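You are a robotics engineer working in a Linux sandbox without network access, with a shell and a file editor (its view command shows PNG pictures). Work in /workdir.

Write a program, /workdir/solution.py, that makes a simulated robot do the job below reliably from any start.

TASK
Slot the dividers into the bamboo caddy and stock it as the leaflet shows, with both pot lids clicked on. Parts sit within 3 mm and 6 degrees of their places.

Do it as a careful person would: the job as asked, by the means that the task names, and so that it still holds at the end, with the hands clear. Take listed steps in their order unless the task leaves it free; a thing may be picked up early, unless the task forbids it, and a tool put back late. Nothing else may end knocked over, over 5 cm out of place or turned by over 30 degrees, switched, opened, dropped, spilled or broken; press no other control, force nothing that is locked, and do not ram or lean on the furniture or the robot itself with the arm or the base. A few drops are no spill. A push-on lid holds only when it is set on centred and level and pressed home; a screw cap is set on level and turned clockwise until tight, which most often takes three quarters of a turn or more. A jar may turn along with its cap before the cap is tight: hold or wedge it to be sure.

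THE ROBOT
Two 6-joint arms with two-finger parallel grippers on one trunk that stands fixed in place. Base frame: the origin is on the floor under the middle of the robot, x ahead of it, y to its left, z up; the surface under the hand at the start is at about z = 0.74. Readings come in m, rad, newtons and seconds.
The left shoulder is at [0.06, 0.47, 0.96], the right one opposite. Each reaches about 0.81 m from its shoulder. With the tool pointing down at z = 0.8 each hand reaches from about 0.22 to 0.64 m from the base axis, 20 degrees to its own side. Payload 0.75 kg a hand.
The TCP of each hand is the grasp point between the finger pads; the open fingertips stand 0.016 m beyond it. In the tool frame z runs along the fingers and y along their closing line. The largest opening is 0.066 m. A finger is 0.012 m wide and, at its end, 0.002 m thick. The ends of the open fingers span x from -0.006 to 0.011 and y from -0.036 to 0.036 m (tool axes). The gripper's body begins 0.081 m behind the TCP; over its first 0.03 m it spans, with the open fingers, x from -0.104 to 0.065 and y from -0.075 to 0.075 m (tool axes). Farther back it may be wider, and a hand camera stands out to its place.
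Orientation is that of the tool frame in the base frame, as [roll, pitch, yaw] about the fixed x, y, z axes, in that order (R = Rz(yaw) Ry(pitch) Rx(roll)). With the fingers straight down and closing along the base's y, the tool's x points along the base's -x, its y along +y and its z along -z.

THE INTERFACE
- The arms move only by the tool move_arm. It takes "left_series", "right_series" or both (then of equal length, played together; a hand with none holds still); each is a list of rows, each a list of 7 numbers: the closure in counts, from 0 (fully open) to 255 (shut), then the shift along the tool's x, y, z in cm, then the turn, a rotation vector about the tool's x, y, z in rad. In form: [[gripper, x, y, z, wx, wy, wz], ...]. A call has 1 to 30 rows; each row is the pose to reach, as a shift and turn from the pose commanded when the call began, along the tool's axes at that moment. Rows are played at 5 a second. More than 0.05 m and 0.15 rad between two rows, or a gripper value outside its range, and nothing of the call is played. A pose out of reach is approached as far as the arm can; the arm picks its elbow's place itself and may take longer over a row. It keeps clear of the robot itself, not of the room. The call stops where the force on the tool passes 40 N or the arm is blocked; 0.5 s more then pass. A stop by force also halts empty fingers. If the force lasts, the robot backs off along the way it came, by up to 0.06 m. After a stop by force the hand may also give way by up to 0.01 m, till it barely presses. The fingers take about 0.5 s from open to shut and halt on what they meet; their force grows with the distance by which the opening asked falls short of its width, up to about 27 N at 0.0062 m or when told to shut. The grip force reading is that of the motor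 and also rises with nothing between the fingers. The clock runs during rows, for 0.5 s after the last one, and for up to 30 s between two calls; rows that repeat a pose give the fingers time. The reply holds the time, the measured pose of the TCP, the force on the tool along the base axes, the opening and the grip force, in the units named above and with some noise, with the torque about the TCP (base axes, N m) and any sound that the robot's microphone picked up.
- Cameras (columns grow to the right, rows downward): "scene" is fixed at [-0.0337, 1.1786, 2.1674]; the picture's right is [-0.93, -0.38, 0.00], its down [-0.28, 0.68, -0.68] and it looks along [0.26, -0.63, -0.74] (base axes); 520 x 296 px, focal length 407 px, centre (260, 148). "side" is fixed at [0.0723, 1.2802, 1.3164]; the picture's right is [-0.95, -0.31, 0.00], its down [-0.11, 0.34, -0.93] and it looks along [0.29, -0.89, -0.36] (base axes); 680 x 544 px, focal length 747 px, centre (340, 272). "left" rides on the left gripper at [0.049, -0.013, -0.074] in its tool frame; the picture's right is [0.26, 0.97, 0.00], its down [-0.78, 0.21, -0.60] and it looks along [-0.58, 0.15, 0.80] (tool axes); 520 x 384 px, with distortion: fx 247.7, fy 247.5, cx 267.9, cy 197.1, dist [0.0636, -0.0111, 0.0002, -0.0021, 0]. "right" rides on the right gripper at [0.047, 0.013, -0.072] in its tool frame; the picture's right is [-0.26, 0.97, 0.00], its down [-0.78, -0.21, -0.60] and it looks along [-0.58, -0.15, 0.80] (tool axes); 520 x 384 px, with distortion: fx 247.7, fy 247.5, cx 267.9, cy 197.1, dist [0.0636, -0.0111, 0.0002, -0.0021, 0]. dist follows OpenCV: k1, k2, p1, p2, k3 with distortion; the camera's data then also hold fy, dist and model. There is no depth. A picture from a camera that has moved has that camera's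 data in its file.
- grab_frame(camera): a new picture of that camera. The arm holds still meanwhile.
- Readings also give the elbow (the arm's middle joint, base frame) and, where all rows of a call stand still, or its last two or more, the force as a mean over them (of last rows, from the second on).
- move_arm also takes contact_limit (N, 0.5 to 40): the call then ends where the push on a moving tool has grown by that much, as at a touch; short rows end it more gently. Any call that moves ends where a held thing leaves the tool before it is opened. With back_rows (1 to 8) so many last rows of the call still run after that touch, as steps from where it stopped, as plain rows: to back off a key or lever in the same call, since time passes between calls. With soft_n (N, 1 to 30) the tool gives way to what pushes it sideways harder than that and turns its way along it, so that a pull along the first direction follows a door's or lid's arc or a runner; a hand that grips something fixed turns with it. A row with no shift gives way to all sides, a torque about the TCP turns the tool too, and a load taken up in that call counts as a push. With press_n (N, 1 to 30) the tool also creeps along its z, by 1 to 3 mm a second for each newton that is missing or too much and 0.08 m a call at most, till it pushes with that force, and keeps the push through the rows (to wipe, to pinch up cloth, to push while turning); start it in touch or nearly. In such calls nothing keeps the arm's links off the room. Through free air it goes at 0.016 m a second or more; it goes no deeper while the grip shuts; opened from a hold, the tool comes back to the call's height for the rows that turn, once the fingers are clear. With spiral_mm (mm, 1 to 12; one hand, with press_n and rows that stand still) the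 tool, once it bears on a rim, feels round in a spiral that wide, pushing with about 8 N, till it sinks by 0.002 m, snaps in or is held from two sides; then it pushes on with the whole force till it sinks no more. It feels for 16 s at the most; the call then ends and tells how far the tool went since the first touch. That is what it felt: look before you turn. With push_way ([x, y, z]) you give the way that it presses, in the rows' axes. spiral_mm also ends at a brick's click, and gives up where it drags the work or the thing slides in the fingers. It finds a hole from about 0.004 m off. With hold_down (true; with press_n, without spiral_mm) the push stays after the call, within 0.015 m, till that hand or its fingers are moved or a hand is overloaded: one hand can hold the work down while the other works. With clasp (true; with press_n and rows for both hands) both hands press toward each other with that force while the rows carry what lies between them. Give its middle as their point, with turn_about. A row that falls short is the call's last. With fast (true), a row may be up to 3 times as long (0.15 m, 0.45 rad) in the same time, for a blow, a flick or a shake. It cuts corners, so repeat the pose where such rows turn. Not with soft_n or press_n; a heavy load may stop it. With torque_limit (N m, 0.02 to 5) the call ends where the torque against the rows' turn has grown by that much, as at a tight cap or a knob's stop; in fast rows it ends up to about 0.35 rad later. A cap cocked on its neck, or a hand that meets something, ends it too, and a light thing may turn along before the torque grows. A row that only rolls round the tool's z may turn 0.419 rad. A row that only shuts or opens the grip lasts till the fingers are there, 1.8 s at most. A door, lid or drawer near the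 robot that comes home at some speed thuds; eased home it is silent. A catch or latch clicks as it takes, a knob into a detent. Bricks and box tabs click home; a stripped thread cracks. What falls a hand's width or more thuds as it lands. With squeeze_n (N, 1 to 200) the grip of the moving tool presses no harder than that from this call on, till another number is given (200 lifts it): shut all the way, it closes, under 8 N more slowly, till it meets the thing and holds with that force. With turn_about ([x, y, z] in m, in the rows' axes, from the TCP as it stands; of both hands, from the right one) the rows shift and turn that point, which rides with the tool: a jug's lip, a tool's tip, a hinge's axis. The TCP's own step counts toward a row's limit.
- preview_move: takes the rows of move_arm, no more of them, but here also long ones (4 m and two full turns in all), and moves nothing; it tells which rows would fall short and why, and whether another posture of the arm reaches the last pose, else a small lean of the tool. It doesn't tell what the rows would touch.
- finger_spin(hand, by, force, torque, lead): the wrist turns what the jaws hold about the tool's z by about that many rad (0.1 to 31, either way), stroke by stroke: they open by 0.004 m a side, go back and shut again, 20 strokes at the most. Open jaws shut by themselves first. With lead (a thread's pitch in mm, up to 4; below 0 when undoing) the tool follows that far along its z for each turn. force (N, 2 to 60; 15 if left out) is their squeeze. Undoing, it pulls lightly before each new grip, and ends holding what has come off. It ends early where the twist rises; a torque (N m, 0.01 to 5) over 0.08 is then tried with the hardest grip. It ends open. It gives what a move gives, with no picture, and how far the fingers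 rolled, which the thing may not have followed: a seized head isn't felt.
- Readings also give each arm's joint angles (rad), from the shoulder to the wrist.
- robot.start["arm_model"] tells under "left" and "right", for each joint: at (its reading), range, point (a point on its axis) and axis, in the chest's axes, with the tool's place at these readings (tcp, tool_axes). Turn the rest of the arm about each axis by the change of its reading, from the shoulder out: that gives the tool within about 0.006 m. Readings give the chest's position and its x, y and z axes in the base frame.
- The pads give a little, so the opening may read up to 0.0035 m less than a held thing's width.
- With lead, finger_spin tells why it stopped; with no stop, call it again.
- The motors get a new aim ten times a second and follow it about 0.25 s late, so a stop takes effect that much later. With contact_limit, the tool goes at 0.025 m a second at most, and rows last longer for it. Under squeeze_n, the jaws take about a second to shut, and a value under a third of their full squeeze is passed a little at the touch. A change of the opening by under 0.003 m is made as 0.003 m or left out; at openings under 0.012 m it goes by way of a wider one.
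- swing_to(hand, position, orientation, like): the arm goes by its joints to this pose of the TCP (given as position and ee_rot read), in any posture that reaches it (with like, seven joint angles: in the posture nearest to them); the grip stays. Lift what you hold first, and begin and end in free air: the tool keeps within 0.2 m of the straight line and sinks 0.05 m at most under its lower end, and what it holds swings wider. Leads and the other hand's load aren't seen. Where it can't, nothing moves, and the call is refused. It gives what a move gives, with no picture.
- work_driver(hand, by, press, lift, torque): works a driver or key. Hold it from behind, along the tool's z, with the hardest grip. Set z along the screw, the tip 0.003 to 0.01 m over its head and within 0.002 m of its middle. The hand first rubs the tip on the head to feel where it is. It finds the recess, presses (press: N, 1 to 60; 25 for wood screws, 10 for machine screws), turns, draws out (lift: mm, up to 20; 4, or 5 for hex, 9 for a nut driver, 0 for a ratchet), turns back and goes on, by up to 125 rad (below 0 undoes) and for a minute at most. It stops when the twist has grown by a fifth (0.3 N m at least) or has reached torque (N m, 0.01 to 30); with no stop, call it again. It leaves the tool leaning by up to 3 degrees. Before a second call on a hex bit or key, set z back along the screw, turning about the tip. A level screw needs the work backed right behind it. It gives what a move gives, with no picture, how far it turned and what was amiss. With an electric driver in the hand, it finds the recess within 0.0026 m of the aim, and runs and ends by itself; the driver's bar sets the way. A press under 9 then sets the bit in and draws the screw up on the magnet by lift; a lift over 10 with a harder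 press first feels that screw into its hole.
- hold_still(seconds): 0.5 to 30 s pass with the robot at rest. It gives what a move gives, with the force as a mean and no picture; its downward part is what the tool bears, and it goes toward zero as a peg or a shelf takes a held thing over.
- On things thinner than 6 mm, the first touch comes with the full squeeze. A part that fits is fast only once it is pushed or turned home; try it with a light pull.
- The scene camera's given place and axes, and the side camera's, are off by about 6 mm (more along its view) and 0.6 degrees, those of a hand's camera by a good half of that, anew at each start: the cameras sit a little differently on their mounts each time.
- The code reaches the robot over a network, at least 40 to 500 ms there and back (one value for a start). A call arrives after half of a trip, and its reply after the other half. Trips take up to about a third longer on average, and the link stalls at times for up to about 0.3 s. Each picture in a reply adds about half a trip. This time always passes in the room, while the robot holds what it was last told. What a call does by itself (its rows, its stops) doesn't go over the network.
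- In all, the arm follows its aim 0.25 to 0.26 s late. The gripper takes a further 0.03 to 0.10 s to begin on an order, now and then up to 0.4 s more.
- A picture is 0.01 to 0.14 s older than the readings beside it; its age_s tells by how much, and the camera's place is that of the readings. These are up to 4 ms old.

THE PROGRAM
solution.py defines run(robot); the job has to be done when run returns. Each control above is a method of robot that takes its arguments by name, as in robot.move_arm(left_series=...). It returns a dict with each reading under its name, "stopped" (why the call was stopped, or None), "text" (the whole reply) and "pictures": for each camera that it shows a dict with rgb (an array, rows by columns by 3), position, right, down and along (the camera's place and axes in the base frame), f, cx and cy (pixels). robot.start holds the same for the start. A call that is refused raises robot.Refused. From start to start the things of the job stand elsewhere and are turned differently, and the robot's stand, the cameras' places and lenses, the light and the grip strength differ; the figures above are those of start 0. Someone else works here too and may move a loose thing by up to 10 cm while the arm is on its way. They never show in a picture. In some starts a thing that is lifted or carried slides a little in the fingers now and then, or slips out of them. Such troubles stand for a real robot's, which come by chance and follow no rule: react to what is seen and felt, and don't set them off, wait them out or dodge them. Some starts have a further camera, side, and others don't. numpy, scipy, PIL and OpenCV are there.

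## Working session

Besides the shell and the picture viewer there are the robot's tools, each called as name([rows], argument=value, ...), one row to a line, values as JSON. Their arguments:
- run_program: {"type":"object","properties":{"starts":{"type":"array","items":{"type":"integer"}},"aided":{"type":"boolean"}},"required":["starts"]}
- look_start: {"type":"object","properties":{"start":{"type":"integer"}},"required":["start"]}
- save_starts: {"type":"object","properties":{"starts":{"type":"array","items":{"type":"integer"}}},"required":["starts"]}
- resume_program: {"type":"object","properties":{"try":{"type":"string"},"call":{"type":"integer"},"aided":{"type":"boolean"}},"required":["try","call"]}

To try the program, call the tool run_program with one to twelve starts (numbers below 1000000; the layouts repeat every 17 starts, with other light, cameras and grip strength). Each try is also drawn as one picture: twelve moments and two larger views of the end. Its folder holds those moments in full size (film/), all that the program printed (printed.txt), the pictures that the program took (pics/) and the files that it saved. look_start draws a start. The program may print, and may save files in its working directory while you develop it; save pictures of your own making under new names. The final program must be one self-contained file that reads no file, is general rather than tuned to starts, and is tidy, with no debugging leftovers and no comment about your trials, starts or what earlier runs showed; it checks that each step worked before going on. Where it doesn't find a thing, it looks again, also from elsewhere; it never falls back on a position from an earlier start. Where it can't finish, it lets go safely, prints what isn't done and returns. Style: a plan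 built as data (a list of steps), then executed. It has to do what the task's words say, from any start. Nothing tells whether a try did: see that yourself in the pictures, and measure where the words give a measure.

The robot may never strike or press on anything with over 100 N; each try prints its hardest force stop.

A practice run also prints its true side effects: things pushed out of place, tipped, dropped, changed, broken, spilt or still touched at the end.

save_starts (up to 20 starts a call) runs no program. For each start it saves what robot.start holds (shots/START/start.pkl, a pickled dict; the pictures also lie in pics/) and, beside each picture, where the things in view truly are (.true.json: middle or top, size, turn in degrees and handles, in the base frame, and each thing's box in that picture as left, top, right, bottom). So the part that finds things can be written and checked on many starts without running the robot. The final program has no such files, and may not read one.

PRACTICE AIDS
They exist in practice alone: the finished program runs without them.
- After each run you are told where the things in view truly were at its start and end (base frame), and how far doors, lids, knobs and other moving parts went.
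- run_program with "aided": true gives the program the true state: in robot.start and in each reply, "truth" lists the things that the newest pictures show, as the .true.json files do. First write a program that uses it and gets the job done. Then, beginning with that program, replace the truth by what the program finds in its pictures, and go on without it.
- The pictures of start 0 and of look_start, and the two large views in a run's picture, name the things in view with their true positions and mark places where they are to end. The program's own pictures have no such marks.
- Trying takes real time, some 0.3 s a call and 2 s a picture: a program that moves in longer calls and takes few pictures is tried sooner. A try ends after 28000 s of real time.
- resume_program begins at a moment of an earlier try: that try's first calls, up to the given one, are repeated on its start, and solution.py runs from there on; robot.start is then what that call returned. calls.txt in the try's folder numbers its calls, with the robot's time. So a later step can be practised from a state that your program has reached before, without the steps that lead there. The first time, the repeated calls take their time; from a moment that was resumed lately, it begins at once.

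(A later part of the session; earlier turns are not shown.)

View /workdir/pics/a.png

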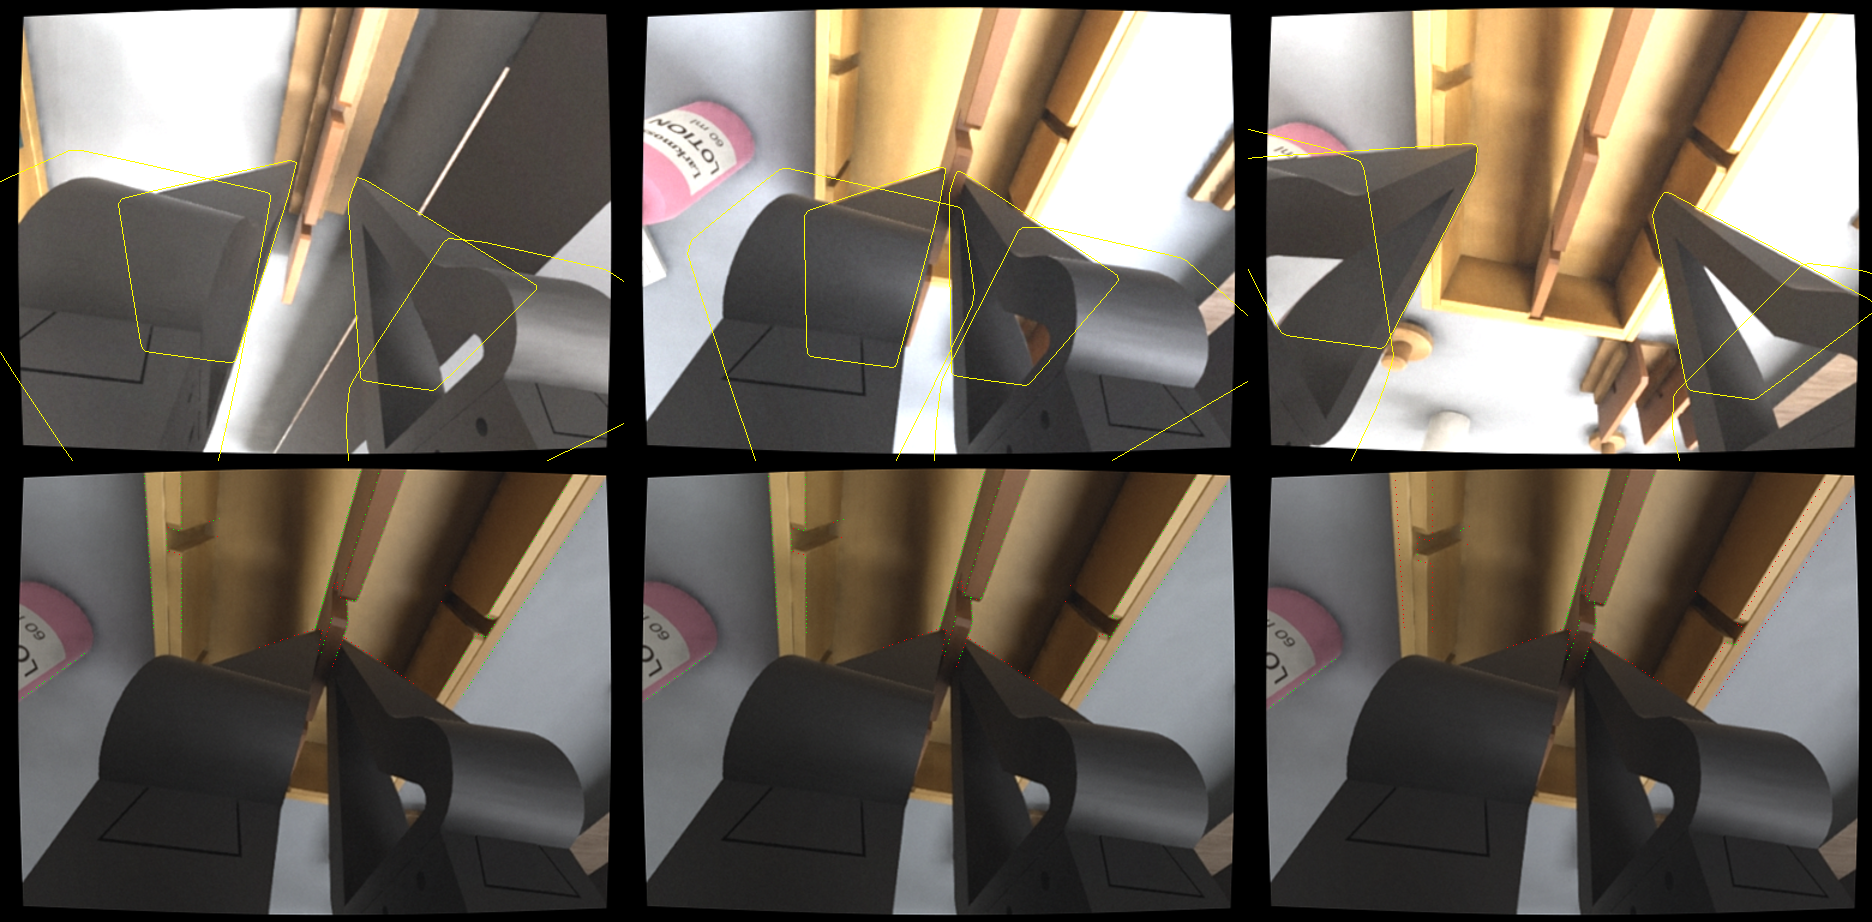

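```bash
cd /workdir && ls && wc -l src/*.py dev/*.py && cat build.sh && cat src/a_geometry.py src/b_shapes.py
```

```text
build.sh
dev
pics
runs
shots
solution.py
src
start0
   139 src/a_geometry.py
   154 src/b_shapes.py
   401 src/c_vision.py
   168 src/d_search.py
   126 src/e_arm.py
   199 src/f_planning.py
   219 src/g_job.py
    17 dev/c1.py
    34 dev/c2.py
    18 dev/c3.py
    37 dev/c4.py
    13 dev/c5.py
    72 dev/collect.py
    10 dev/common.py
     9 dev/d1.py
    27 dev/ex1.py
    58 dev/exbase.py
    57 dev/f1.py
    66 dev/f2.py
     8 dev/f3.py
    59 dev/footer.py
    20 dev/k1.py
    18 dev/k2.py
    23 dev/kin.py
    26 dev/lib.py
    12 dev/mont.py
    15 dev/ov.py
    28 dev/p1.py
    17 dev/plan0.py
    22 dev/v1.py
    22 dev/v10.py
     9 dev/v11.py
    13 dev/v12.py
    13 dev/v13.py
    25 dev/v14.py
     5 dev/v15.py
    12 dev/v16.py
    10 dev/v2.py
    24 dev/v3.py
    16 dev/v4.py
    23 dev/v5.py
    12 dev/v6.py
    10 dev/v7.py
    13 dev/v8.py
    27 dev/v9.py
    53 dev/vis0.py
     7 dev/zoom.py
  2366 total
#!/bin/bash
cd /workdir; cat src/*.py > solution.py; for f in "$@"; do cat dev/$f.py >> solution.py; done; python -c "import ast;ast.parse(open('/workdir/solution.py').read())"
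"""Fit the dividers into the guest caddy, stock it and click the pot lids on.

The hand cameras find the things by colour and measure them by their edges. One
Kalman filter holds the things' poses together with the errors of each arm's
joints and camera mount. The job itself is the list PLAN, which run() executes.
"""
import copy
import functools
import itertools
from dataclasses import dataclass

import cv2
import numpy as np
from scipy.linalg import block_diag
from scipy.ndimage import gaussian_filter1d
from scipy.spatial import ConvexHull
from scipy.spatial.transform import Rotation

MM = 0.001
DEG = np.pi / 180
X, Y, Z = 0, 1, 2
TABLE_Z = 0.74


# ---------------------------------------------------------------- geometry

def frame(position=(0, 0, 0), turn=(0, 0, 0)):
    """Homogeneous poses from positions and rotation vectors (both may be stacks)."""
    position, turn = np.broadcast_arrays(np.asarray(position, float), np.asarray(turn, float))
    stack = position.shape[:-1]
    pose = np.zeros(stack + (4, 4))
    pose[..., :3, :3] = Rotation.from_rotvec(turn.reshape(-1, 3).copy()).as_matrix().reshape(stack + (3, 3))
    pose[..., :3, 3] = position
    pose[..., 3, 3] = 1
    return pose


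def about(axis, angle):
    return frame(turn=np.multiply.outer(angle, np.eye(3)[axis]))


def along(axis, length):
    return frame(np.multiply.outer(length, np.eye(3)[axis]))


def on_table(x, y, yaw=0.0):
    return frame((x, y, TABLE_Z), (0, 0, yaw))


def inverse(pose):
    return np.linalg.inv(pose)


def nudge(step):
    """The pose for a six-vector of shift and turn."""
    return frame(step[..., :3], step[..., 3:])


def step_of(pose):
    """The six-vector of shift and turn for a pose."""
    turn = Rotation.from_matrix(pose[..., :3, :3].reshape(-1, 3, 3)).as_rotvec()
    return np.concatenate([pose[..., :3, 3], turn.reshape(pose.shape[:-2] + (3,))], -1)


def place(pose, points):
    return points @ np.swapaxes(pose[..., :3, :3], -1, -2) + pose[..., None, :3, 3]


def yaw_of(pose):
    return np.arctan2(pose[..., Y, X], pose[..., X, X])


def lean_of(pose):
    return np.arccos(np.clip(pose[..., Z, Z], -1, 1))


def wrap(angle, period=2 * np.pi):
    return (angle + period / 2) % period - period / 2


def length(vectors):
    return np.linalg.norm(vectors, axis=-1)


def unit(vectors):
    return vectors / (length(vectors)[..., None] + 1e-12)


def combinations(*values):
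    """Every combination of the values, as one flat array for each of them."""
    return [grid.ravel() for grid in np.meshgrid(*values, indexing="ij")]


# -------------------------------------------------------------- kinematics

SIDES = {"left": 1, "right": -1}
SHOULDER = np.array([0.06, 0.47, 0.96])
UPPER_ARM = np.array([0.05955, 0, 0.3])
FOREARM = 0.3
HAND = 0.1997
FLANGE = about(Y, np.pi / 2)
JOINT_LOW = np.array([-100, -80, 30, -150, 8, -170]) * DEG
JOINT_HIGH = np.array([100, 69, 165, 150, 122, 170]) * DEG


def shoulder_of(side):
    return SHOULDER * [1, SIDES[side], 1]


def forward(side, joints):
    """Tool poses for joint angles (waist, shoulder, elbow, roll, pitch, roll)."""
    mirror = -SIDES[side]
    q = np.moveaxis(joints, -1, 0)
    return (frame(shoulder_of(side)) @ about(Z, mirror * q[0]) @ about(Y, q[1]) @ frame(UPPER_ARM)
            @ about(Y, q[2] - np.pi / 2) @ along(X, FOREARM) @ about(X, mirror * q[3])
            @ about(Y, q[4]) @ about(X, mirror * q[5]) @ along(X, HAND) @ FLANGE)


def backward(side, tool):
    """Joint angles for tool poses; beyond the arm's reach the elbow is straight."""
    mirror = -SIDES[side]
    x, y, z = np.moveaxis(tool[..., :3, 3] - HAND * tool[..., :3, Z] - shoulder_of(side), -1, 0)
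    upper, crank = length(UPPER_ARM), np.arctan2(UPPER_ARM[X], UPPER_ARM[Z])
    bend = np.arccos(np.clip((x * x + y * y + z * z - upper ** 2 - FOREARM ** 2) / (2 * upper * FOREARM), -1, 1))
    waist = np.arctan2(y, x)
    shoulder = (np.arctan2(np.hypot(x, y), z) - crank
                - np.arctan2(FOREARM * np.sin(bend), upper + FOREARM * np.cos(bend)))
    elbow = bend + crank
    wrist = about(Y, np.pi / 2 - shoulder - elbow) @ about(Z, -waist) @ tool @ FLANGE.T
    return np.stack([mirror * waist, shoulder, elbow,
                     mirror * np.arctan2(wrist[..., Y, X], -wrist[..., Z, X]),
                     np.arccos(np.clip(wrist[..., X, X], -1, 1)),
                     mirror * np.arctan2(wrist[..., X, Y], wrist[..., X, Z])], -1)


def tool_turn(heading, tilt, spin=0.0):
    """A tool that points down, but leans by tilt toward the heading, and is spun about its fingers."""
    return about(Z, heading) @ about(Y, np.pi - tilt) @ about(Z, spin)


# ------------------------------------------------------------------ shapes
# Sizes are in mm here. A shape's origin is the middle of its foot.

# Red, green and blue of a level face, as multiples of the grey table's.
COLOURS = {
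    "white": (1.43, 1.4, 1.34), "grey": (0.9, 0.87, 0.84), "black": (0.6, 0.6, 0.6), "hand": (0.3, 0.3, 0.3),
    "bamboo": (1.2, 0.94, 0.59), "beech": (1.11, 0.89, 0.65), "walnut": (0.84, 0.62, 0.46),
    "blue": (0.72, 0.89, 1.16), "yellow": (1.46, 1.23, 0.6), "green": (0.75, 1.05, 0.74), "pink": (1.46, 1.01, 1.09),
    "purple": (0.94, 0.75, 1.1), "orange": (1.48, 0.96, 0.55),
}
EDGE_STEP = 1.5 * MM


class Solid:
    """A convex body: its planes, and samples of its edges (point, step, both normals)."""

    def __init__(self, colour, corners):
        self.colour = np.array(COLOURS[colour], float)
        self.corners = np.array(corners, float) * MM
        hull = ConvexHull(self.corners)
        self.planes, face = np.unique(hull.equations.round(6) + 0.0, axis=0, return_inverse=True)
        face, samples = face.ravel(), []
        for one, corner in np.argwhere(face[:, None] < face[hull.neighbors]):
            start, end = self.corners[np.delete(hull.simplices[one], corner)]
            normals = self.planes[face[[one, hull.neighbors[one, corner]]], :3]
            count = max(1, round(length(end - start) / EDGE_STEP))
            step = (end - start) / count
            samples += [[start + (i + 0.5) * step, step, *normals] for i in range(count)]
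        self.edges = np.array(samples)
        self.triangles = self.corners[hull.simplices]


class Shape:
    """A rigid body made of convex solids; the seams between them don't count as edges."""

    def __init__(self, *solids):
        self.solids = solids
        edges = np.concatenate([solid.edges for solid in solids])
        for own, other in ((2, 3), (3, 2)):
            point, normal = edges[:, 0], edges[:, own]
            inward = unit(np.cross(normal, np.cross(normal, edges[:, other])))
            edges = edges[self.distance(point + 0.02 * MM * (normal + inward)) > 0]
        self.edges = edges
        self.corners = np.concatenate([solid.corners for solid in solids])
        self.low, self.high = self.corners.min(0), self.corners.max(0)
        self.middle, self.radius = (self.low + self.high) / 2, length(self.high - self.low) / 2
        self.height = self.high[Z]
        self.points = self.edges[::4, 0]

    def distance(self, points):
        """About how far points lie outside the shape; below zero inside."""
        return np.min([(points @ s.planes[:, :3].T + s.planes[:, 3]).max(-1) for s in self.solids], 0)

    @functools.lru_cache(maxsize=64)
    def skin(self, spacing):
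        """Points all over the surface, about so far apart."""
        points = [self.corners]
        for a, b, c in np.concatenate([solid.triangles for solid in self.solids]):
            u, v = combinations(*[np.linspace(0, 1, 2 + int(length(end - a) / spacing)) for end in (b, c)])
            points.append((a + np.outer(u, b - a) + np.outer(v, c - a))[u + v < 1.001])
        points = np.concatenate(points)
        return points[np.unique(np.round(1.3 * points / spacing), axis=0, return_index=True)[1]]

    def cast(self, origin, rays):
        """Depth, colour and normal of what each ray meets first."""
        depth, colour, normal = np.full(len(rays), np.inf), np.zeros(rays.shape), np.zeros(rays.shape)
        near = np.flatnonzero(length(np.cross(self.middle - origin, unit(rays))) < self.radius)
        for solid in self.solids:
            slope = rays[near] @ solid.planes[:, :3].T + 1e-12
            crossing = -(solid.planes[:, :3] @ origin + solid.planes[:, 3]) / slope
            entries = np.where(slope < 0, crossing, -np.inf)
            entry = entries.max(1)
            hit = (entry > 0) & (entry < np.where(slope > 0, crossing, np.inf).min(1)) & (entry < depth[near])
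            depth[near[hit]], colour[near[hit]] = entry[hit], solid.colour
            normal[near[hit]] = solid.planes[entries[hit].argmax(1), :3]
        return depth, colour, normal


def block(colour, xs, ys, zs):
    return Solid(colour, list(itertools.product(xs, ys, zs)))


def lathe(colour, *profile):
    """A round solid through the given (radius, height) pairs."""
    angles = np.arange(32) * 2 * np.pi / 32
    return Solid(colour, [(r * np.cos(a), r * np.sin(a), z) for r, z in profile for a in angles])


def board(*outline):
    """A piece of a divider from its outline of (x, z) pairs."""
    return Solid("walnut", [(x, y, z) for x, z in outline for y in (-2.5, 2.5)])


def span(half):
    return -half, half


FLOOR = 4
PITCH = 51
CADDY = Shape(
    block("bamboo", span(108.5), span(57.5), (0, FLOOR)),
    *[block("bamboo", span(108.5), (52.5 * s, 57.5 * s), (0, 44)) for s in (-1, 1)],
    *[block("bamboo", (103.5 * s, 108.5 * s), span(57.5), (0, 44)) for s in (-1, 1)],
    *[block("bamboo", (x0 * s, x1 * s), (48.5 * t, 52.5 * t), (0, 44))
      for x0, x1 in ((3.1, 47.9), (54.1, 103.5)) for s in (-1, 1) for t in (-1, 1)],
    *[block("bamboo", (99.5 * s, 103.5 * s), (3.1 * t, 52.5 * t), (0, 44)) for s in (-1, 1) for t in (-1, 1)])
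LONG_DIVIDER = Shape(
    board((-100, 0), (100, 0), (102.5, 2.5), (102.5, 18), (-102.5, 18), (-102.5, 2.5)),
    *[board((3 * s, 0), (48 * s, 0), (48 * s, 34), (46 * s, 36), (5 * s, 36), (3 * s, 34)) for s in (-1, 1)],
    *[board((54 * s, 3), (102.5 * s, 3), (102.5 * s, 33.5), (100 * s, 36), (56 * s, 36), (54 * s, 34))
      for s in (-1, 1)])
SHORT_DIVIDER = Shape(
    board((-51.5, 18), (51.5, 18), (51.5, 33.5), (49, 36), (-49, 36), (-51.5, 33.5)),
    *[board((5 * s, 0), (49 * s, 0), (51.5 * s, 2.5), (51.5 * s, 18), (3 * s, 18), (3 * s, 2)) for s in (-1, 1)])
REST_FLOOR = 6
REST_PITCH = 40
LONG_REST = Shape(block("beech", span(60), span(22), (0, REST_FLOOR)),
                  *[block("beech", span(60), (3.2 * s, 9 * s), (0, 16)) for s in (-1, 1)])
SHORT_REST = Shape(block("beech", span(40), span(62), (0, REST_FLOOR)),
                   *[block("beech", span(40), (y + 3.2 * s, y + 9 * s), (0, 16))
                     for y in (-REST_PITCH, 0, REST_PITCH) for s in (-1, 1)])
PLUG = 9
LID = Shape(lathe("beech", (16.5, 0), (16.5, PLUG)), lathe("beech", (20.5, PLUG), (20.5, 13)),
            lathe("beech", (8, 13), (8, 28)))
LEAFLET = Shape(Solid("white", [(x, y + dy, z) for x in span(210) for y, z in ((-96, 0), (90, 265)) for dy in (0, 3)]))
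PLATFORM = Shape(block("hand", (-100, 177), span(650), (42, 97)))


def bottle(colour):
    return Shape(lathe(colour, (19, 0), (19, 64), (12, 73)), lathe(colour, (11.6, 73), (11.6, 90)))


def carton(colour):
    return Shape(block(colour, span(20), span(20), (0, 60)))


def pot(colour):
    return Shape(lathe(colour, (20, 0), (20, 58)), lathe("grey", (17, 57), (17, 58.05)))


@functools.lru_cache(maxsize=64)
def fingers(opening_mm):
    """Both fingers in the tool frame."""
    wedge = [(-1.08, 0, 15.96), (8.76, 0, 15.96), (-1.08, 2, 15.96), (8.76, 2, 15.96),
             (24.23, 6.03, -40), (-20.44, 5.17, -40), (20.28, 25.82, -40), (-20.44, 25.82, -40)]
    knuckle = [(x * s, y, z) for x, z in ((25.5, -39), (30.5, -46), (31.5, -62)) for y in (4, 26) for s in (-1, 1)]
    return Shape(*[Solid("hand", [(x, (y + opening_mm / 2) * s, z) for x, y, z in part])
                   for part in (wedge, knuckle) for s in (-1, 1)])


HAND_BODY = Shape(block("hand", span(33), span(75), (-130, -62)), block("hand", (33, 65), span(28), (-115, -66)),
                  block("hand", (-104, -55), span(24), (-135, -86)), block("hand", span(40), span(35), (-235, -130)))
```

```bash
cd /workdir && cat src/c_vision.py
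```

```text
# ---------------------------------------------------------------- pictures

OPPONENT = np.array([[1, 1, 1], [1, -1, 0], [0.5, 0.5, -1]], np.float32).T * np.float32([1 / 3, 1, 1])
GRID = 4 * MM
GRID_X, GRID_Y = np.meshgrid(np.arange(0.1, 0.95, GRID), np.arange(-0.72, 0.72, GRID))


def tones(rgb):
    """Brightness and two hue values, all logarithmic and zero for the table."""
    return np.log((np.maximum(rgb, 0) + 0.08) / 1.08).astype(np.float32) @ OPPONENT


def hue_gap(seen, expected, noise):
    """Squared difference of hue and saturation, in units of what light and noise do to them."""
    strength = length(expected[..., 1:])
    way = unit(expected[..., 1:] + 1e-6)
    gap = seen[..., 1:] - expected[..., 1:]
    paler = (gap * way).sum(-1) / (noise + 0.18 * strength)
    other = (gap[..., 0] * way[..., 1] - gap[..., 1] * way[..., 0]) / (noise + 0.03 * strength)
    return paler ** 2 + other ** 2


def camera_pose(picture):
    axes = np.array([picture["right"], picture["down"], picture["along"]]).T
    return frame(picture["position"], Rotation.from_matrix(axes).as_rotvec())


class View:
    """A hand camera's picture, freed from distortion and scaled to the table's colour."""

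    def __init__(self, side, picture, mount, opening):
        self.side, self.mount = side, mount
        self.hand = Thing("fingers", "fingers", "hand", fingers(round(opening / MM, 1)), base=np.eye(4), carrier=side)
        camera = camera_pose(picture)
        self.joints = backward(side, camera @ inverse(mount))
        self.lens = np.array([[picture["f"], 0, picture["cx"] - 0.5],
                              [0, picture.get("fy", picture["f"]), picture["cy"] - 0.5], [0, 0, 1]])
        self.size = picture["rgb"].shape[1::-1]
        maps = cv2.initUndistortRectifyMap(self.lens, np.array(picture.get("dist", np.zeros(5)), float), None,
                                           self.lens, self.size, cv2.CV_32FC1)
        self.rgb = cv2.remap(picture["rgb"].astype(np.float32), *maps, cv2.INTER_CUBIC)
        self.framed = cv2.erode(cv2.remap(np.ones(self.size[::-1], np.uint8), *maps, cv2.INTER_NEAREST),
                                np.ones((5, 5)), borderValue=0) > 0
        self.clear = self.framed & ~self.outline(self.hand.shape, inverse(mount), margin=8)
        self.rgb /= self.table_colour(camera)

    def project(self, points):
        image = points @ self.lens.T
        return image[..., :2] / np.maximum(image[..., 2:], 1e-3)

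    def rays(self, pixels):
        return np.concatenate([pixels, np.ones(pixels.shape[:-1] + (1,))], -1) @ inverse(self.lens).T

    def outline(self, shape, pose, margin):
        """The pixels that a shape covers, at a pose in the camera's frame."""
        mask = np.zeros(self.size[::-1], np.uint8)
        for solid in shape.solids:
            points = place(pose, solid.edges[:, 0])
            points = points[points[:, Z] > 4 * MM]
            if len(points) > 2:
                cv2.fillConvexPoly(mask, cv2.convexHull(self.project(points).astype(np.int32)), 1)
        return cv2.dilate(mask, np.ones((2 * margin + 1,) * 2)) > 0

    def sample(self, image, pixels):
        pixels = pixels.astype(np.float32)
        return cv2.remap(image.astype(np.float32), pixels[..., 0], pixels[..., 1], cv2.INTER_LINEAR)

    def table_colour(self, camera):
        """The median of the grey pixels where the table should be."""
        rows, columns = np.nonzero(self.clear[::4, ::4])
        rays = self.rays(4 * np.stack([columns, rows], -1)) @ camera[:3, :3].T
        spots = camera[:3, 3] + rays * (TABLE_Z - camera[Z, 3]) / np.minimum(rays[:, Z:], -1e-3)
        rgb = self.rgb[4 * rows, 4 * columns]
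        grey = (np.ptp(rgb, axis=1) < 0.25 * rgb.max(1)) & (rgb.max(1) > 45)
        on_top = grey & (np.abs(spots[:, :2] - (0.45, 0)) < (0.22, 0.58)).all(1)
        return np.median(rgb[on_top if on_top.sum() > 100 else grey if grey.any() else ...], 0)

    def likeness(self, colour):
        """How much each pixel looks like a colour, from 0 to 1."""
        seen, expected = tones(cv2.GaussianBlur(self.rgb, (0, 0), 0.8)), tones(np.array(COLOURS[colour]))
        brighter = seen[..., 0] - expected[0]
        odd = np.maximum(brighter - 0.15, -brighter - (0.35 if colour == "white" else 0.7)).clip(0) / 0.08
        return np.exp(-0.25 * (hue_gap(seen, expected, 0.014) + odd ** 2)).astype(np.float32)

    def from_above(self, image, camera, height, fine=1):
        """An image of this view laid onto the level grid at a height, with so many pixels to a cell."""
        pitch, first = GRID / fine, (1 / fine - 1) * GRID / 2
        cells = np.array([[pitch, 0, GRID_X.min() + first], [0, pitch, GRID_Y.min() + first], [0, 0, height], [0, 0, 1]])
        return cv2.warpPerspective(image.astype(np.float32), self.lens @ inverse(camera)[:3] @ cells,
                                   tuple(fine * n for n in GRID_X.shape[::-1]), flags=cv2.INTER_LINEAR | cv2.WARP_INVERSE_MAP)


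# --------------------------------------------------- what the robot believes

# Standard deviations: of an arm's model (offset, sag and wobble of the joints, the camera's mount) ...
JOINT_OFFSET = np.array([1, 1, 1, 4, 4, 4]) * DEG
JOINT_SAG = np.array([0, 1.5, 1.5, 3, 3, 3]) * DEG
JOINT_WOBBLE = np.array([0.06, 0.06, 0.06, 0.12, 0.12, 0.12]) * DEG
MOUNT_ERROR = np.array([3 * MM, 3 * MM, 6 * MM, 0.2 * DEG, 0.2 * DEG, 0.35 * DEG])


def spread(flat, height, lean, yaw):
    """Standard deviations of a pose, from mm and degrees."""
    return np.array([flat * MM, flat * MM, height * MM, lean * DEG, lean * DEG, yaw * DEG])


# ... and of what one picture tells about a thing, however many edges it shows.
PICTURE_ERROR = spread(0.15, 0.3, 0.2, 0.1)
TRIALS = np.random.default_rng(0).normal(size=(3000, 6))
SIDE_STEP = 2
SEEN = 0.4
ROUND = ("bottle", "pot", "lid")


@dataclass(eq=False)
class Thing:
    name: str
    kind: str
    colour: str
    shape: Shape
    slot: slice = None      # its error's place in the filter's state
    base: np.ndarray = None  # its pose in its carrier's frame; None until it is found
    carrier: object = None   # None for the table, a side for that hand, or another thing


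class Edges:
    """The visible edges of one thing in one picture, and the picture's own edges near them."""

    def __init__(self, view, thing, poses, up, doubt):
        pose = poses[thing]
        local = thing.shape.edges
        point = place(pose, local[:, 0])
        step, first, second = np.moveaxis(local[:, 1:] @ pose[:3, :3].T, 1, 0)
        front = [(normal * point).sum(1) < 0 for normal in (first, second)]
        pixel = view.project(point)
        tangent = view.project(point + step) - pixel
        keep = (front[0] != front[1]) | (front[0] & front[1] & ((first * second).sum(1) < 0.6))
        keep &= (point[:, Z] > 0.02) & (pixel > 0).all(1) & (pixel < np.array(view.size) - 1).all(1)
        keep &= np.arange(len(point)) * 0.618034 % 1 < length(tangent) / 4
        if thing.kind == "fingers":
            keep &= local[:, 0, Z] > -0.02
        elif thing.carrier not in SIDES:
            keep &= local[:, 0, Z] > 3 * MM
        local, point, pixel, tangent = local[keep, 0], point[keep], pixel[keep], unit(tangent[keep])
        across = tangent[:, ::-1] * (1, -1)

        offsets = np.array([0, -SIDE_STEP, SIDE_STEP])[:, None, None]
        depth, colour = self.render(view.rays(pixel + offsets * across).reshape(-1, 3), poses, up)
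        depth, expected = depth.reshape(3, -1), tones(colour).reshape(3, -1, 3)[1:]
        keep = (depth[0] > point[:, Z] - 1.5 * MM) & (depth.min(0) > point[:, Z] - 0.02)
        keep &= length(expected[1] - expected[0]) > 0.12
        keep &= view.framed[pixel[:, 1].astype(int), pixel[:, 0].astype(int)]
        local, point, pixel, tangent, across = (a[keep] for a in (local, point, pixel, tangent, across))
        self.count = len(point)
        if not self.count:
            return

        pull = across * np.diag(view.lens)[:2] / point[:, Z:]
        pull = np.column_stack([pull, -(pull * point[:, :2]).sum(1) / point[:, Z]]) @ pose[:3, :3]
        self.slopes = np.hstack([pull, np.cross(local, pull)])
        self.doubt = np.sqrt(np.einsum("ni,ij,nj->n", self.slopes, doubt, self.slopes))
        self.pixel, self.across = pixel, across
        self.search(view, pixel, tangent, across, expected[:, keep], glossy=thing.colour == "black")

    @staticmethod
    def render(rays, poses, up):
        """Depth and shaded colour along the camera's rays."""
        depth, colour = np.full(len(rays), np.inf), np.ones(rays.shape)
        for thing, pose in poses.items():
            back = inverse(pose)
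            hit, paint, normal = thing.shape.cast(back[:3, 3], rays @ back[:3, :3].T)
            nearer = hit < depth
            depth[nearer] = hit[nearer]
            shade = 0.72 + 0.28 * normal[nearer] @ back[:3, :3] @ up if thing.kind != "fingers" else np.ones(nearer.sum())
            colour[nearer] = paint[nearer] * shade[:, None]
        return depth, colour

    def search(self, view, pixel, tangent, across, expected, glossy):
        """Find the steps in colour across each edge, and rate them against the expected colours."""
        reach = int(min(55, 3 * self.doubt.max() + 3)) + SIDE_STEP + 1
        steps = np.arange(-reach, reach + 1)
        lines = pixel[:, None] + steps[:, None] * across[:, None]
        profile = np.mean([view.sample(view.rgb, lines + k * tangent[:, None]) for k in (-1.5, 0, 1.5)], 0)
        change = length(gaussian_filter1d(profile @ OPPONENT, 0.8, axis=1, order=1) * (1, 1.3, 1.3))
        inner = np.arange(SIDE_STEP + 1, len(steps) - SIDE_STEP - 1)
        before, peak, after = (change[:, inner + k] for k in (-1, 0, 1))
        self.offsets = steps[inner] + np.clip((before - after) / (2 * (before - 2 * peak + after) - 1e-9), -0.5, 0.5)
        seen = [tones(profile[:, inner + k]) for k in (-SIDE_STEP, SIDE_STEP)]
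        expected = expected[:, :, None]
        contrast, wanted = seen[1] - seen[0], expected[1] - expected[0]
        agreement = (contrast * wanted).sum(-1) / (wanted ** 2).sum(-1)
        if glossy:
            agreement = np.maximum(agreement, -0.7 * agreement)
        self.quality = ((peak >= before) & (peak > after) & (peak > 0.012)) * np.clip(2.5 * agreement, 0, 1)
        self.quality *= np.exp(-0.12 * (hue_gap(seen[0], expected[0], 0.06) + hue_gap(seen[1], expected[1], 0.06)))
        too_dark = np.maximum(expected[0], expected[1])[..., 0] - np.maximum(seen[0], seen[1])[..., 0]
        self.quality *= np.clip((0.9 - too_dark) / 0.3, 0, 1)
        self.distinct = (length(wanted[..., 1:]) > 0.1) | (np.abs(wanted[..., 0]) > 0.4)

    def best_guess(self, doubt):
        """The shift, out of many within the doubt, that lays most edges on edges of the picture."""
        blur = max(1.0, 0.2 * np.median(self.doubt))
        worth = blur * 2.5 * gaussian_filter1d(self.quality * np.where(self.distinct, 1, 1 / blur ** 2), blur, axis=1)
        worth = np.pad(np.minimum(worth, 0.7), ((0, 0), (1, 1)))
        shifts = 1.2 * TRIALS @ np.linalg.cholesky(doubt + 1e-12 * np.eye(6)).T
        columns = np.clip(np.round(shifts @ self.slopes.T).astype(int) + worth.shape[1] // 2, 0, worth.shape[1] - 1)
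        return shifts[(worth[np.arange(self.count), columns].mean(1) - 0.004 * length(TRIALS) ** 2).argmax()]

    def match(self, shift, narrowing):
        """Information and pull on the thing's pose, from the edges near where a shift would put it."""
        width = np.clip(self.doubt * narrowing, 0.7, 12)[:, None]
        weight = self.quality * np.exp(-0.5 * ((self.offsets - (self.slopes @ shift)[:, None]) / width) ** 2)
        weight *= np.where(self.distinct, 1, np.minimum(1, (1.2 / width) ** 2))
        self.support = float(np.mean(weight.sum(1) > 0.15))
        weight /= (weight.sum(1, keepdims=True) + 0.25) * (1.5 * width) ** 2
        self.weight = weight
        return self.slopes.T @ (self.slopes * weight.sum(1)[:, None]), self.slopes.T @ (weight * self.offsets).sum(1)


class World:
    """The filter: poses of the things, and how each arm truly stands for given readings."""

    def __init__(self, things):
        self.things = things
        self.platform = Thing("platform", "platform", "hand", PLATFORM, base=on_table(0, 0))
        arm = np.concatenate([JOINT_OFFSET, JOINT_SAG, JOINT_WOBBLE, MOUNT_ERROR])
        self.arm_slot = {side: np.arange(24).reshape(4, 6) + 24 * i for i, side in enumerate(SIDES)}
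        for i, thing in enumerate(things):
            thing.slot = slice(48 + 6 * i, 54 + 6 * i)
        self.cov = np.diag(np.concatenate([arm, arm, np.zeros(6 * len(things))]) ** 2)
        self.state = np.zeros(len(self.cov))
        self.joints = {side: np.zeros(6) for side in SIDES}
        self.pictured = dict(self.joints)

    def joint_error(self, side, joints, state=None):
        """What has to be added to the joints' readings."""
        state = self.state if state is None else state
        offset, sag, wobble, _ = np.moveaxis(state[..., self.arm_slot[side]], -2, 0)
        heights = (forward(side, joints[..., None, :] + 0.01 * np.eye(7, 6)) @ (-0.02, 0, -0.09, 1))[..., Z]
        return offset + wobble + sag * (heights[..., 6:] - heights[..., :6]) / 0.01

    def tool(self, side, joints=None, state=None):
        joints = self.joints[side] if joints is None else joints
        return forward(side, joints + self.joint_error(side, joints, state))

    def joints_for(self, side, tool):
        """The readings at which a hand truly has a pose."""
        joints = backward(side, tool)
        return joints - self.joint_error(side, joints - self.joint_error(side, joints))

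    def camera(self, view, state=None):
        state = self.state if state is None else state
        return self.tool(view.side, view.joints, state) @ view.mount @ nudge(state[..., self.arm_slot[view.side][3]])

    def local(self, thing, state=None):
        """A thing's pose in its carrier's frame."""
        state = self.state if state is None else state
        return thing.base if thing.slot is None else thing.base @ nudge(state[..., thing.slot])

    def pose(self, thing, view=None, state=None):
        own = self.local(thing, state)
        if thing.carrier in SIDES:
            return self.tool(thing.carrier, view.joints if view and view.side == thing.carrier else None, state) @ own
        return own if thing.carrier is None else self.pose(thing.carrier, view, state) @ own

    def knows(self, thing):
        return thing.base is not None and (not isinstance(thing.carrier, Thing) or self.knows(thing.carrier))

    def found(self):
        return [thing for thing in self.things if self.knows(thing)]

    def riders(self, thing):
        """What stands in or on a thing, directly or not."""
        direct = [other for other in self.things if other.carrier is thing and other.base is not None]
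        return direct + [rider for other in direct for rider in self.riders(other)]

    def scene(self, view, state=None):
        """Everything that a picture may show, with its pose in the camera's frame."""
        back = inverse(self.camera(view, state))
        return {thing: back @ self.pose(thing, view, state) for thing in self.found() + [view.hand, self.platform]}

    def shows(self, view, thing, points):
        """The pixels of some points of a thing, and which of them nothing hides."""
        poses = self.scene(view)
        points = place(poses[thing], points)
        pixels = view.project(points)
        seen = (points[:, Z] > 0.02) & (view.sample(view.framed, pixels[None])[0] > 0.99)
        depth, _ = Edges.render(view.rays(pixels[seen]), poses, np.zeros(3))
        seen[seen] = depth > points[seen, Z] - 2 * MM
        return pixels, seen

    def put(self, thing, pose, doubt, carrier=None, axes=np.eye(4)):
        """Start the belief about a thing afresh, from a pose in the base frame."""
        holder = np.eye(4) if carrier is None else self.tool(carrier) if carrier in SIDES else self.pose(carrier)
        thing.base, thing.carrier = inverse(holder) @ pose, carrier
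        self.state[thing.slot] = self.cov[thing.slot] = self.cov[:, thing.slot] = 0
        self.loosen(thing, doubt, axes)

    def turn(self, thing, angle):
        """Count a symmetric thing's yaw from another side of it."""
        change = np.eye(len(self.state))
        change[thing.slot, thing.slot] = block_diag(*[about(Z, -angle)[:3, :3]] * 2)
        thing.base, self.state, self.cov = thing.base @ about(Z, angle), change @ self.state, change @ self.cov @ change.T

    def loosen(self, thing, doubt, axes=np.eye(4)):
        """Add to the doubt about a thing's pose, along and about some axes given in its own frame."""
        steps = step_of(axes @ nudge(1e-3 * np.diag(doubt)) @ inverse(axes)) * 1e3
        steps[:, 5] *= thing.kind not in ROUND
        self.cov[thing.slot, thing.slot] += steps.T @ steps

    def arrive(self, view):
        """The wobble of the last picture fades as the joints move on."""
        wobble = self.arm_slot[view.side][2]
        left = np.exp(-length(view.joints - self.pictured[view.side]) / 0.5)
        self.pictured[view.side] = view.joints
        self.state[wobble] *= left
        self.cov[wobble] *= left
        self.cov[:, wobble] *= left
        self.cov[wobble, wobble] += (1 - left ** 2) * JOINT_WOBBLE ** 2

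    def linearised(self, view, things):
        """How the things' poses, as the camera sees them, change with the state."""
        states = self.state + 1e-5 * np.eye(len(self.state) + 1, len(self.state))
        back = inverse(self.camera(view, states))
        poses = [back @ self.pose(thing, view, states) for thing in things]
        return np.vstack([step_of(inverse(pose[-1]) @ pose[:-1]).T / 1e-5 for pose in poses])

    def update(self, slopes, information, pull, slack):
        """Fold in a measurement of poses in the camera's frame, given in information form."""
        shared = self.cov @ slopes.T
        gain = shared @ inverse(np.eye(len(slopes)) + information @ (slopes @ shared + slack))
        self.state += gain @ pull
        self.cov -= gain @ information @ shared.T
        self.cov = (self.cov + self.cov.T) / 2

    def find_fingers(self, views):
        """Learn a camera's mount from the fingers, which alone stay put in all its pictures."""
        blend = copy.copy(views[0])
        blend.rgb = np.median([view.rgb for view in views], 0)
        hand, slot = blend.hand, self.arm_slot[blend.side][3]
        for _ in range(2):
            self.cov[np.ix_(slot, slot)] = np.diag(MOUNT_ERROR ** 2)
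            support = self.measure(blend, [hand]).get(hand, 0)
        return support

    def measure(self, view, things):
        """Fit things to a picture's edges. Gives the share of edges found, for each thing in view."""
        self.arrive(view)
        support = {}
        while things:
            edges, measurement = self.fit(view, things)
            support.update({thing: found.support for thing, found in edges.items()})
            things = [thing for thing in edges if support[thing] >= SEEN]
            if things and len(things) == len(edges):
                self.update(*measurement)
                break
        return support

    def fit(self, view, things):
        """Pull the things' edges onto the picture's, within an ever narrower band."""
        state, edges, measurement = self.state, {}, None
        slopes = dict(zip(things, np.split(self.linearised(view, things), len(things))))
        doubts = {thing: slopes[thing] @ self.cov @ slopes[thing].T for thing in things}
        for narrowings in (np.geomspace(0.4, 0.15, 6), np.geomspace(0.25, 0.04, 10), np.geomspace(0.06, 0.01, 6)):
            poses, up = self.scene(view, state), self.camera(view, state)[Z, :3]
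            edges = {thing: Edges(view, thing, poses, up, doubts[thing]) for thing in things}
            edges = {thing: found for thing, found in edges.items() if found.count >= 15}
            if not edges:
                break
            stacked = np.vstack([slopes[thing] for thing in edges])
            slack = np.diag(np.tile(PICTURE_ERROR, len(edges)) ** 2)
            prior = stacked @ self.cov @ stacked.T + slack
            start = stacked @ (state - self.state)
            shift = start if measurement else np.concatenate([edges[thing].best_guess(doubts[thing]) for thing in edges])
            for narrowing in narrowings:
                parts = [found.match(own, narrowing)
                         for found, own in zip(edges.values(), (shift - start).reshape(-1, 6))]
                information = block_diag(*[part[0] for part in parts])
                pull = np.concatenate([part[1] for part in parts]) + information @ start
                push = np.linalg.solve(np.eye(len(prior)) + information @ prior, pull)
                shift = prior @ push
            state = self.state + self.cov @ stacked.T @ push
            measurement = stacked, information, pull, slack
        return edges, measurement


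def make_things():
    things = [Thing("caddy", "caddy", "bamboo", CADDY), Thing("leaflet", "leaflet", "white", LEAFLET)]
    for rest, shape, divider, slots in (("long", LONG_REST, LONG_DIVIDER, {"": 0}),
                                        ("short", SHORT_REST, SHORT_DIVIDER, {" 1": -1, " 2": 0, " 3": 1})):
        holder = Thing(f"{rest} rest", "rest", "walnut", shape)
        things += [holder] + [Thing(f"{rest} divider{number}", "divider", "walnut", divider, carrier=holder,
                                    base=frame((0, slot * REST_PITCH * MM, REST_FLOOR * MM)))
                              for number, slot in slots.items()]
    things += [Thing(name, "bottle", colour, bottle(colour)) for name, colour in
               (("shampoo", "blue"), ("conditioner", "yellow"), ("shower gel", "green"), ("lotion", "pink"))]
    things += [Thing(name, "box", colour, carton(colour)) for name, colour in
               (("shower cap box", "purple"), ("bath cube box", "orange"))]
    things += [Thing(name, "pot", colour, pot(colour)) for name, colour in (("swab pot", "white"), ("pad pot", "black"))]
    return things + [Thing(f"lid {i}", "lid", "beech", LID) for i in (1, 2)]
```

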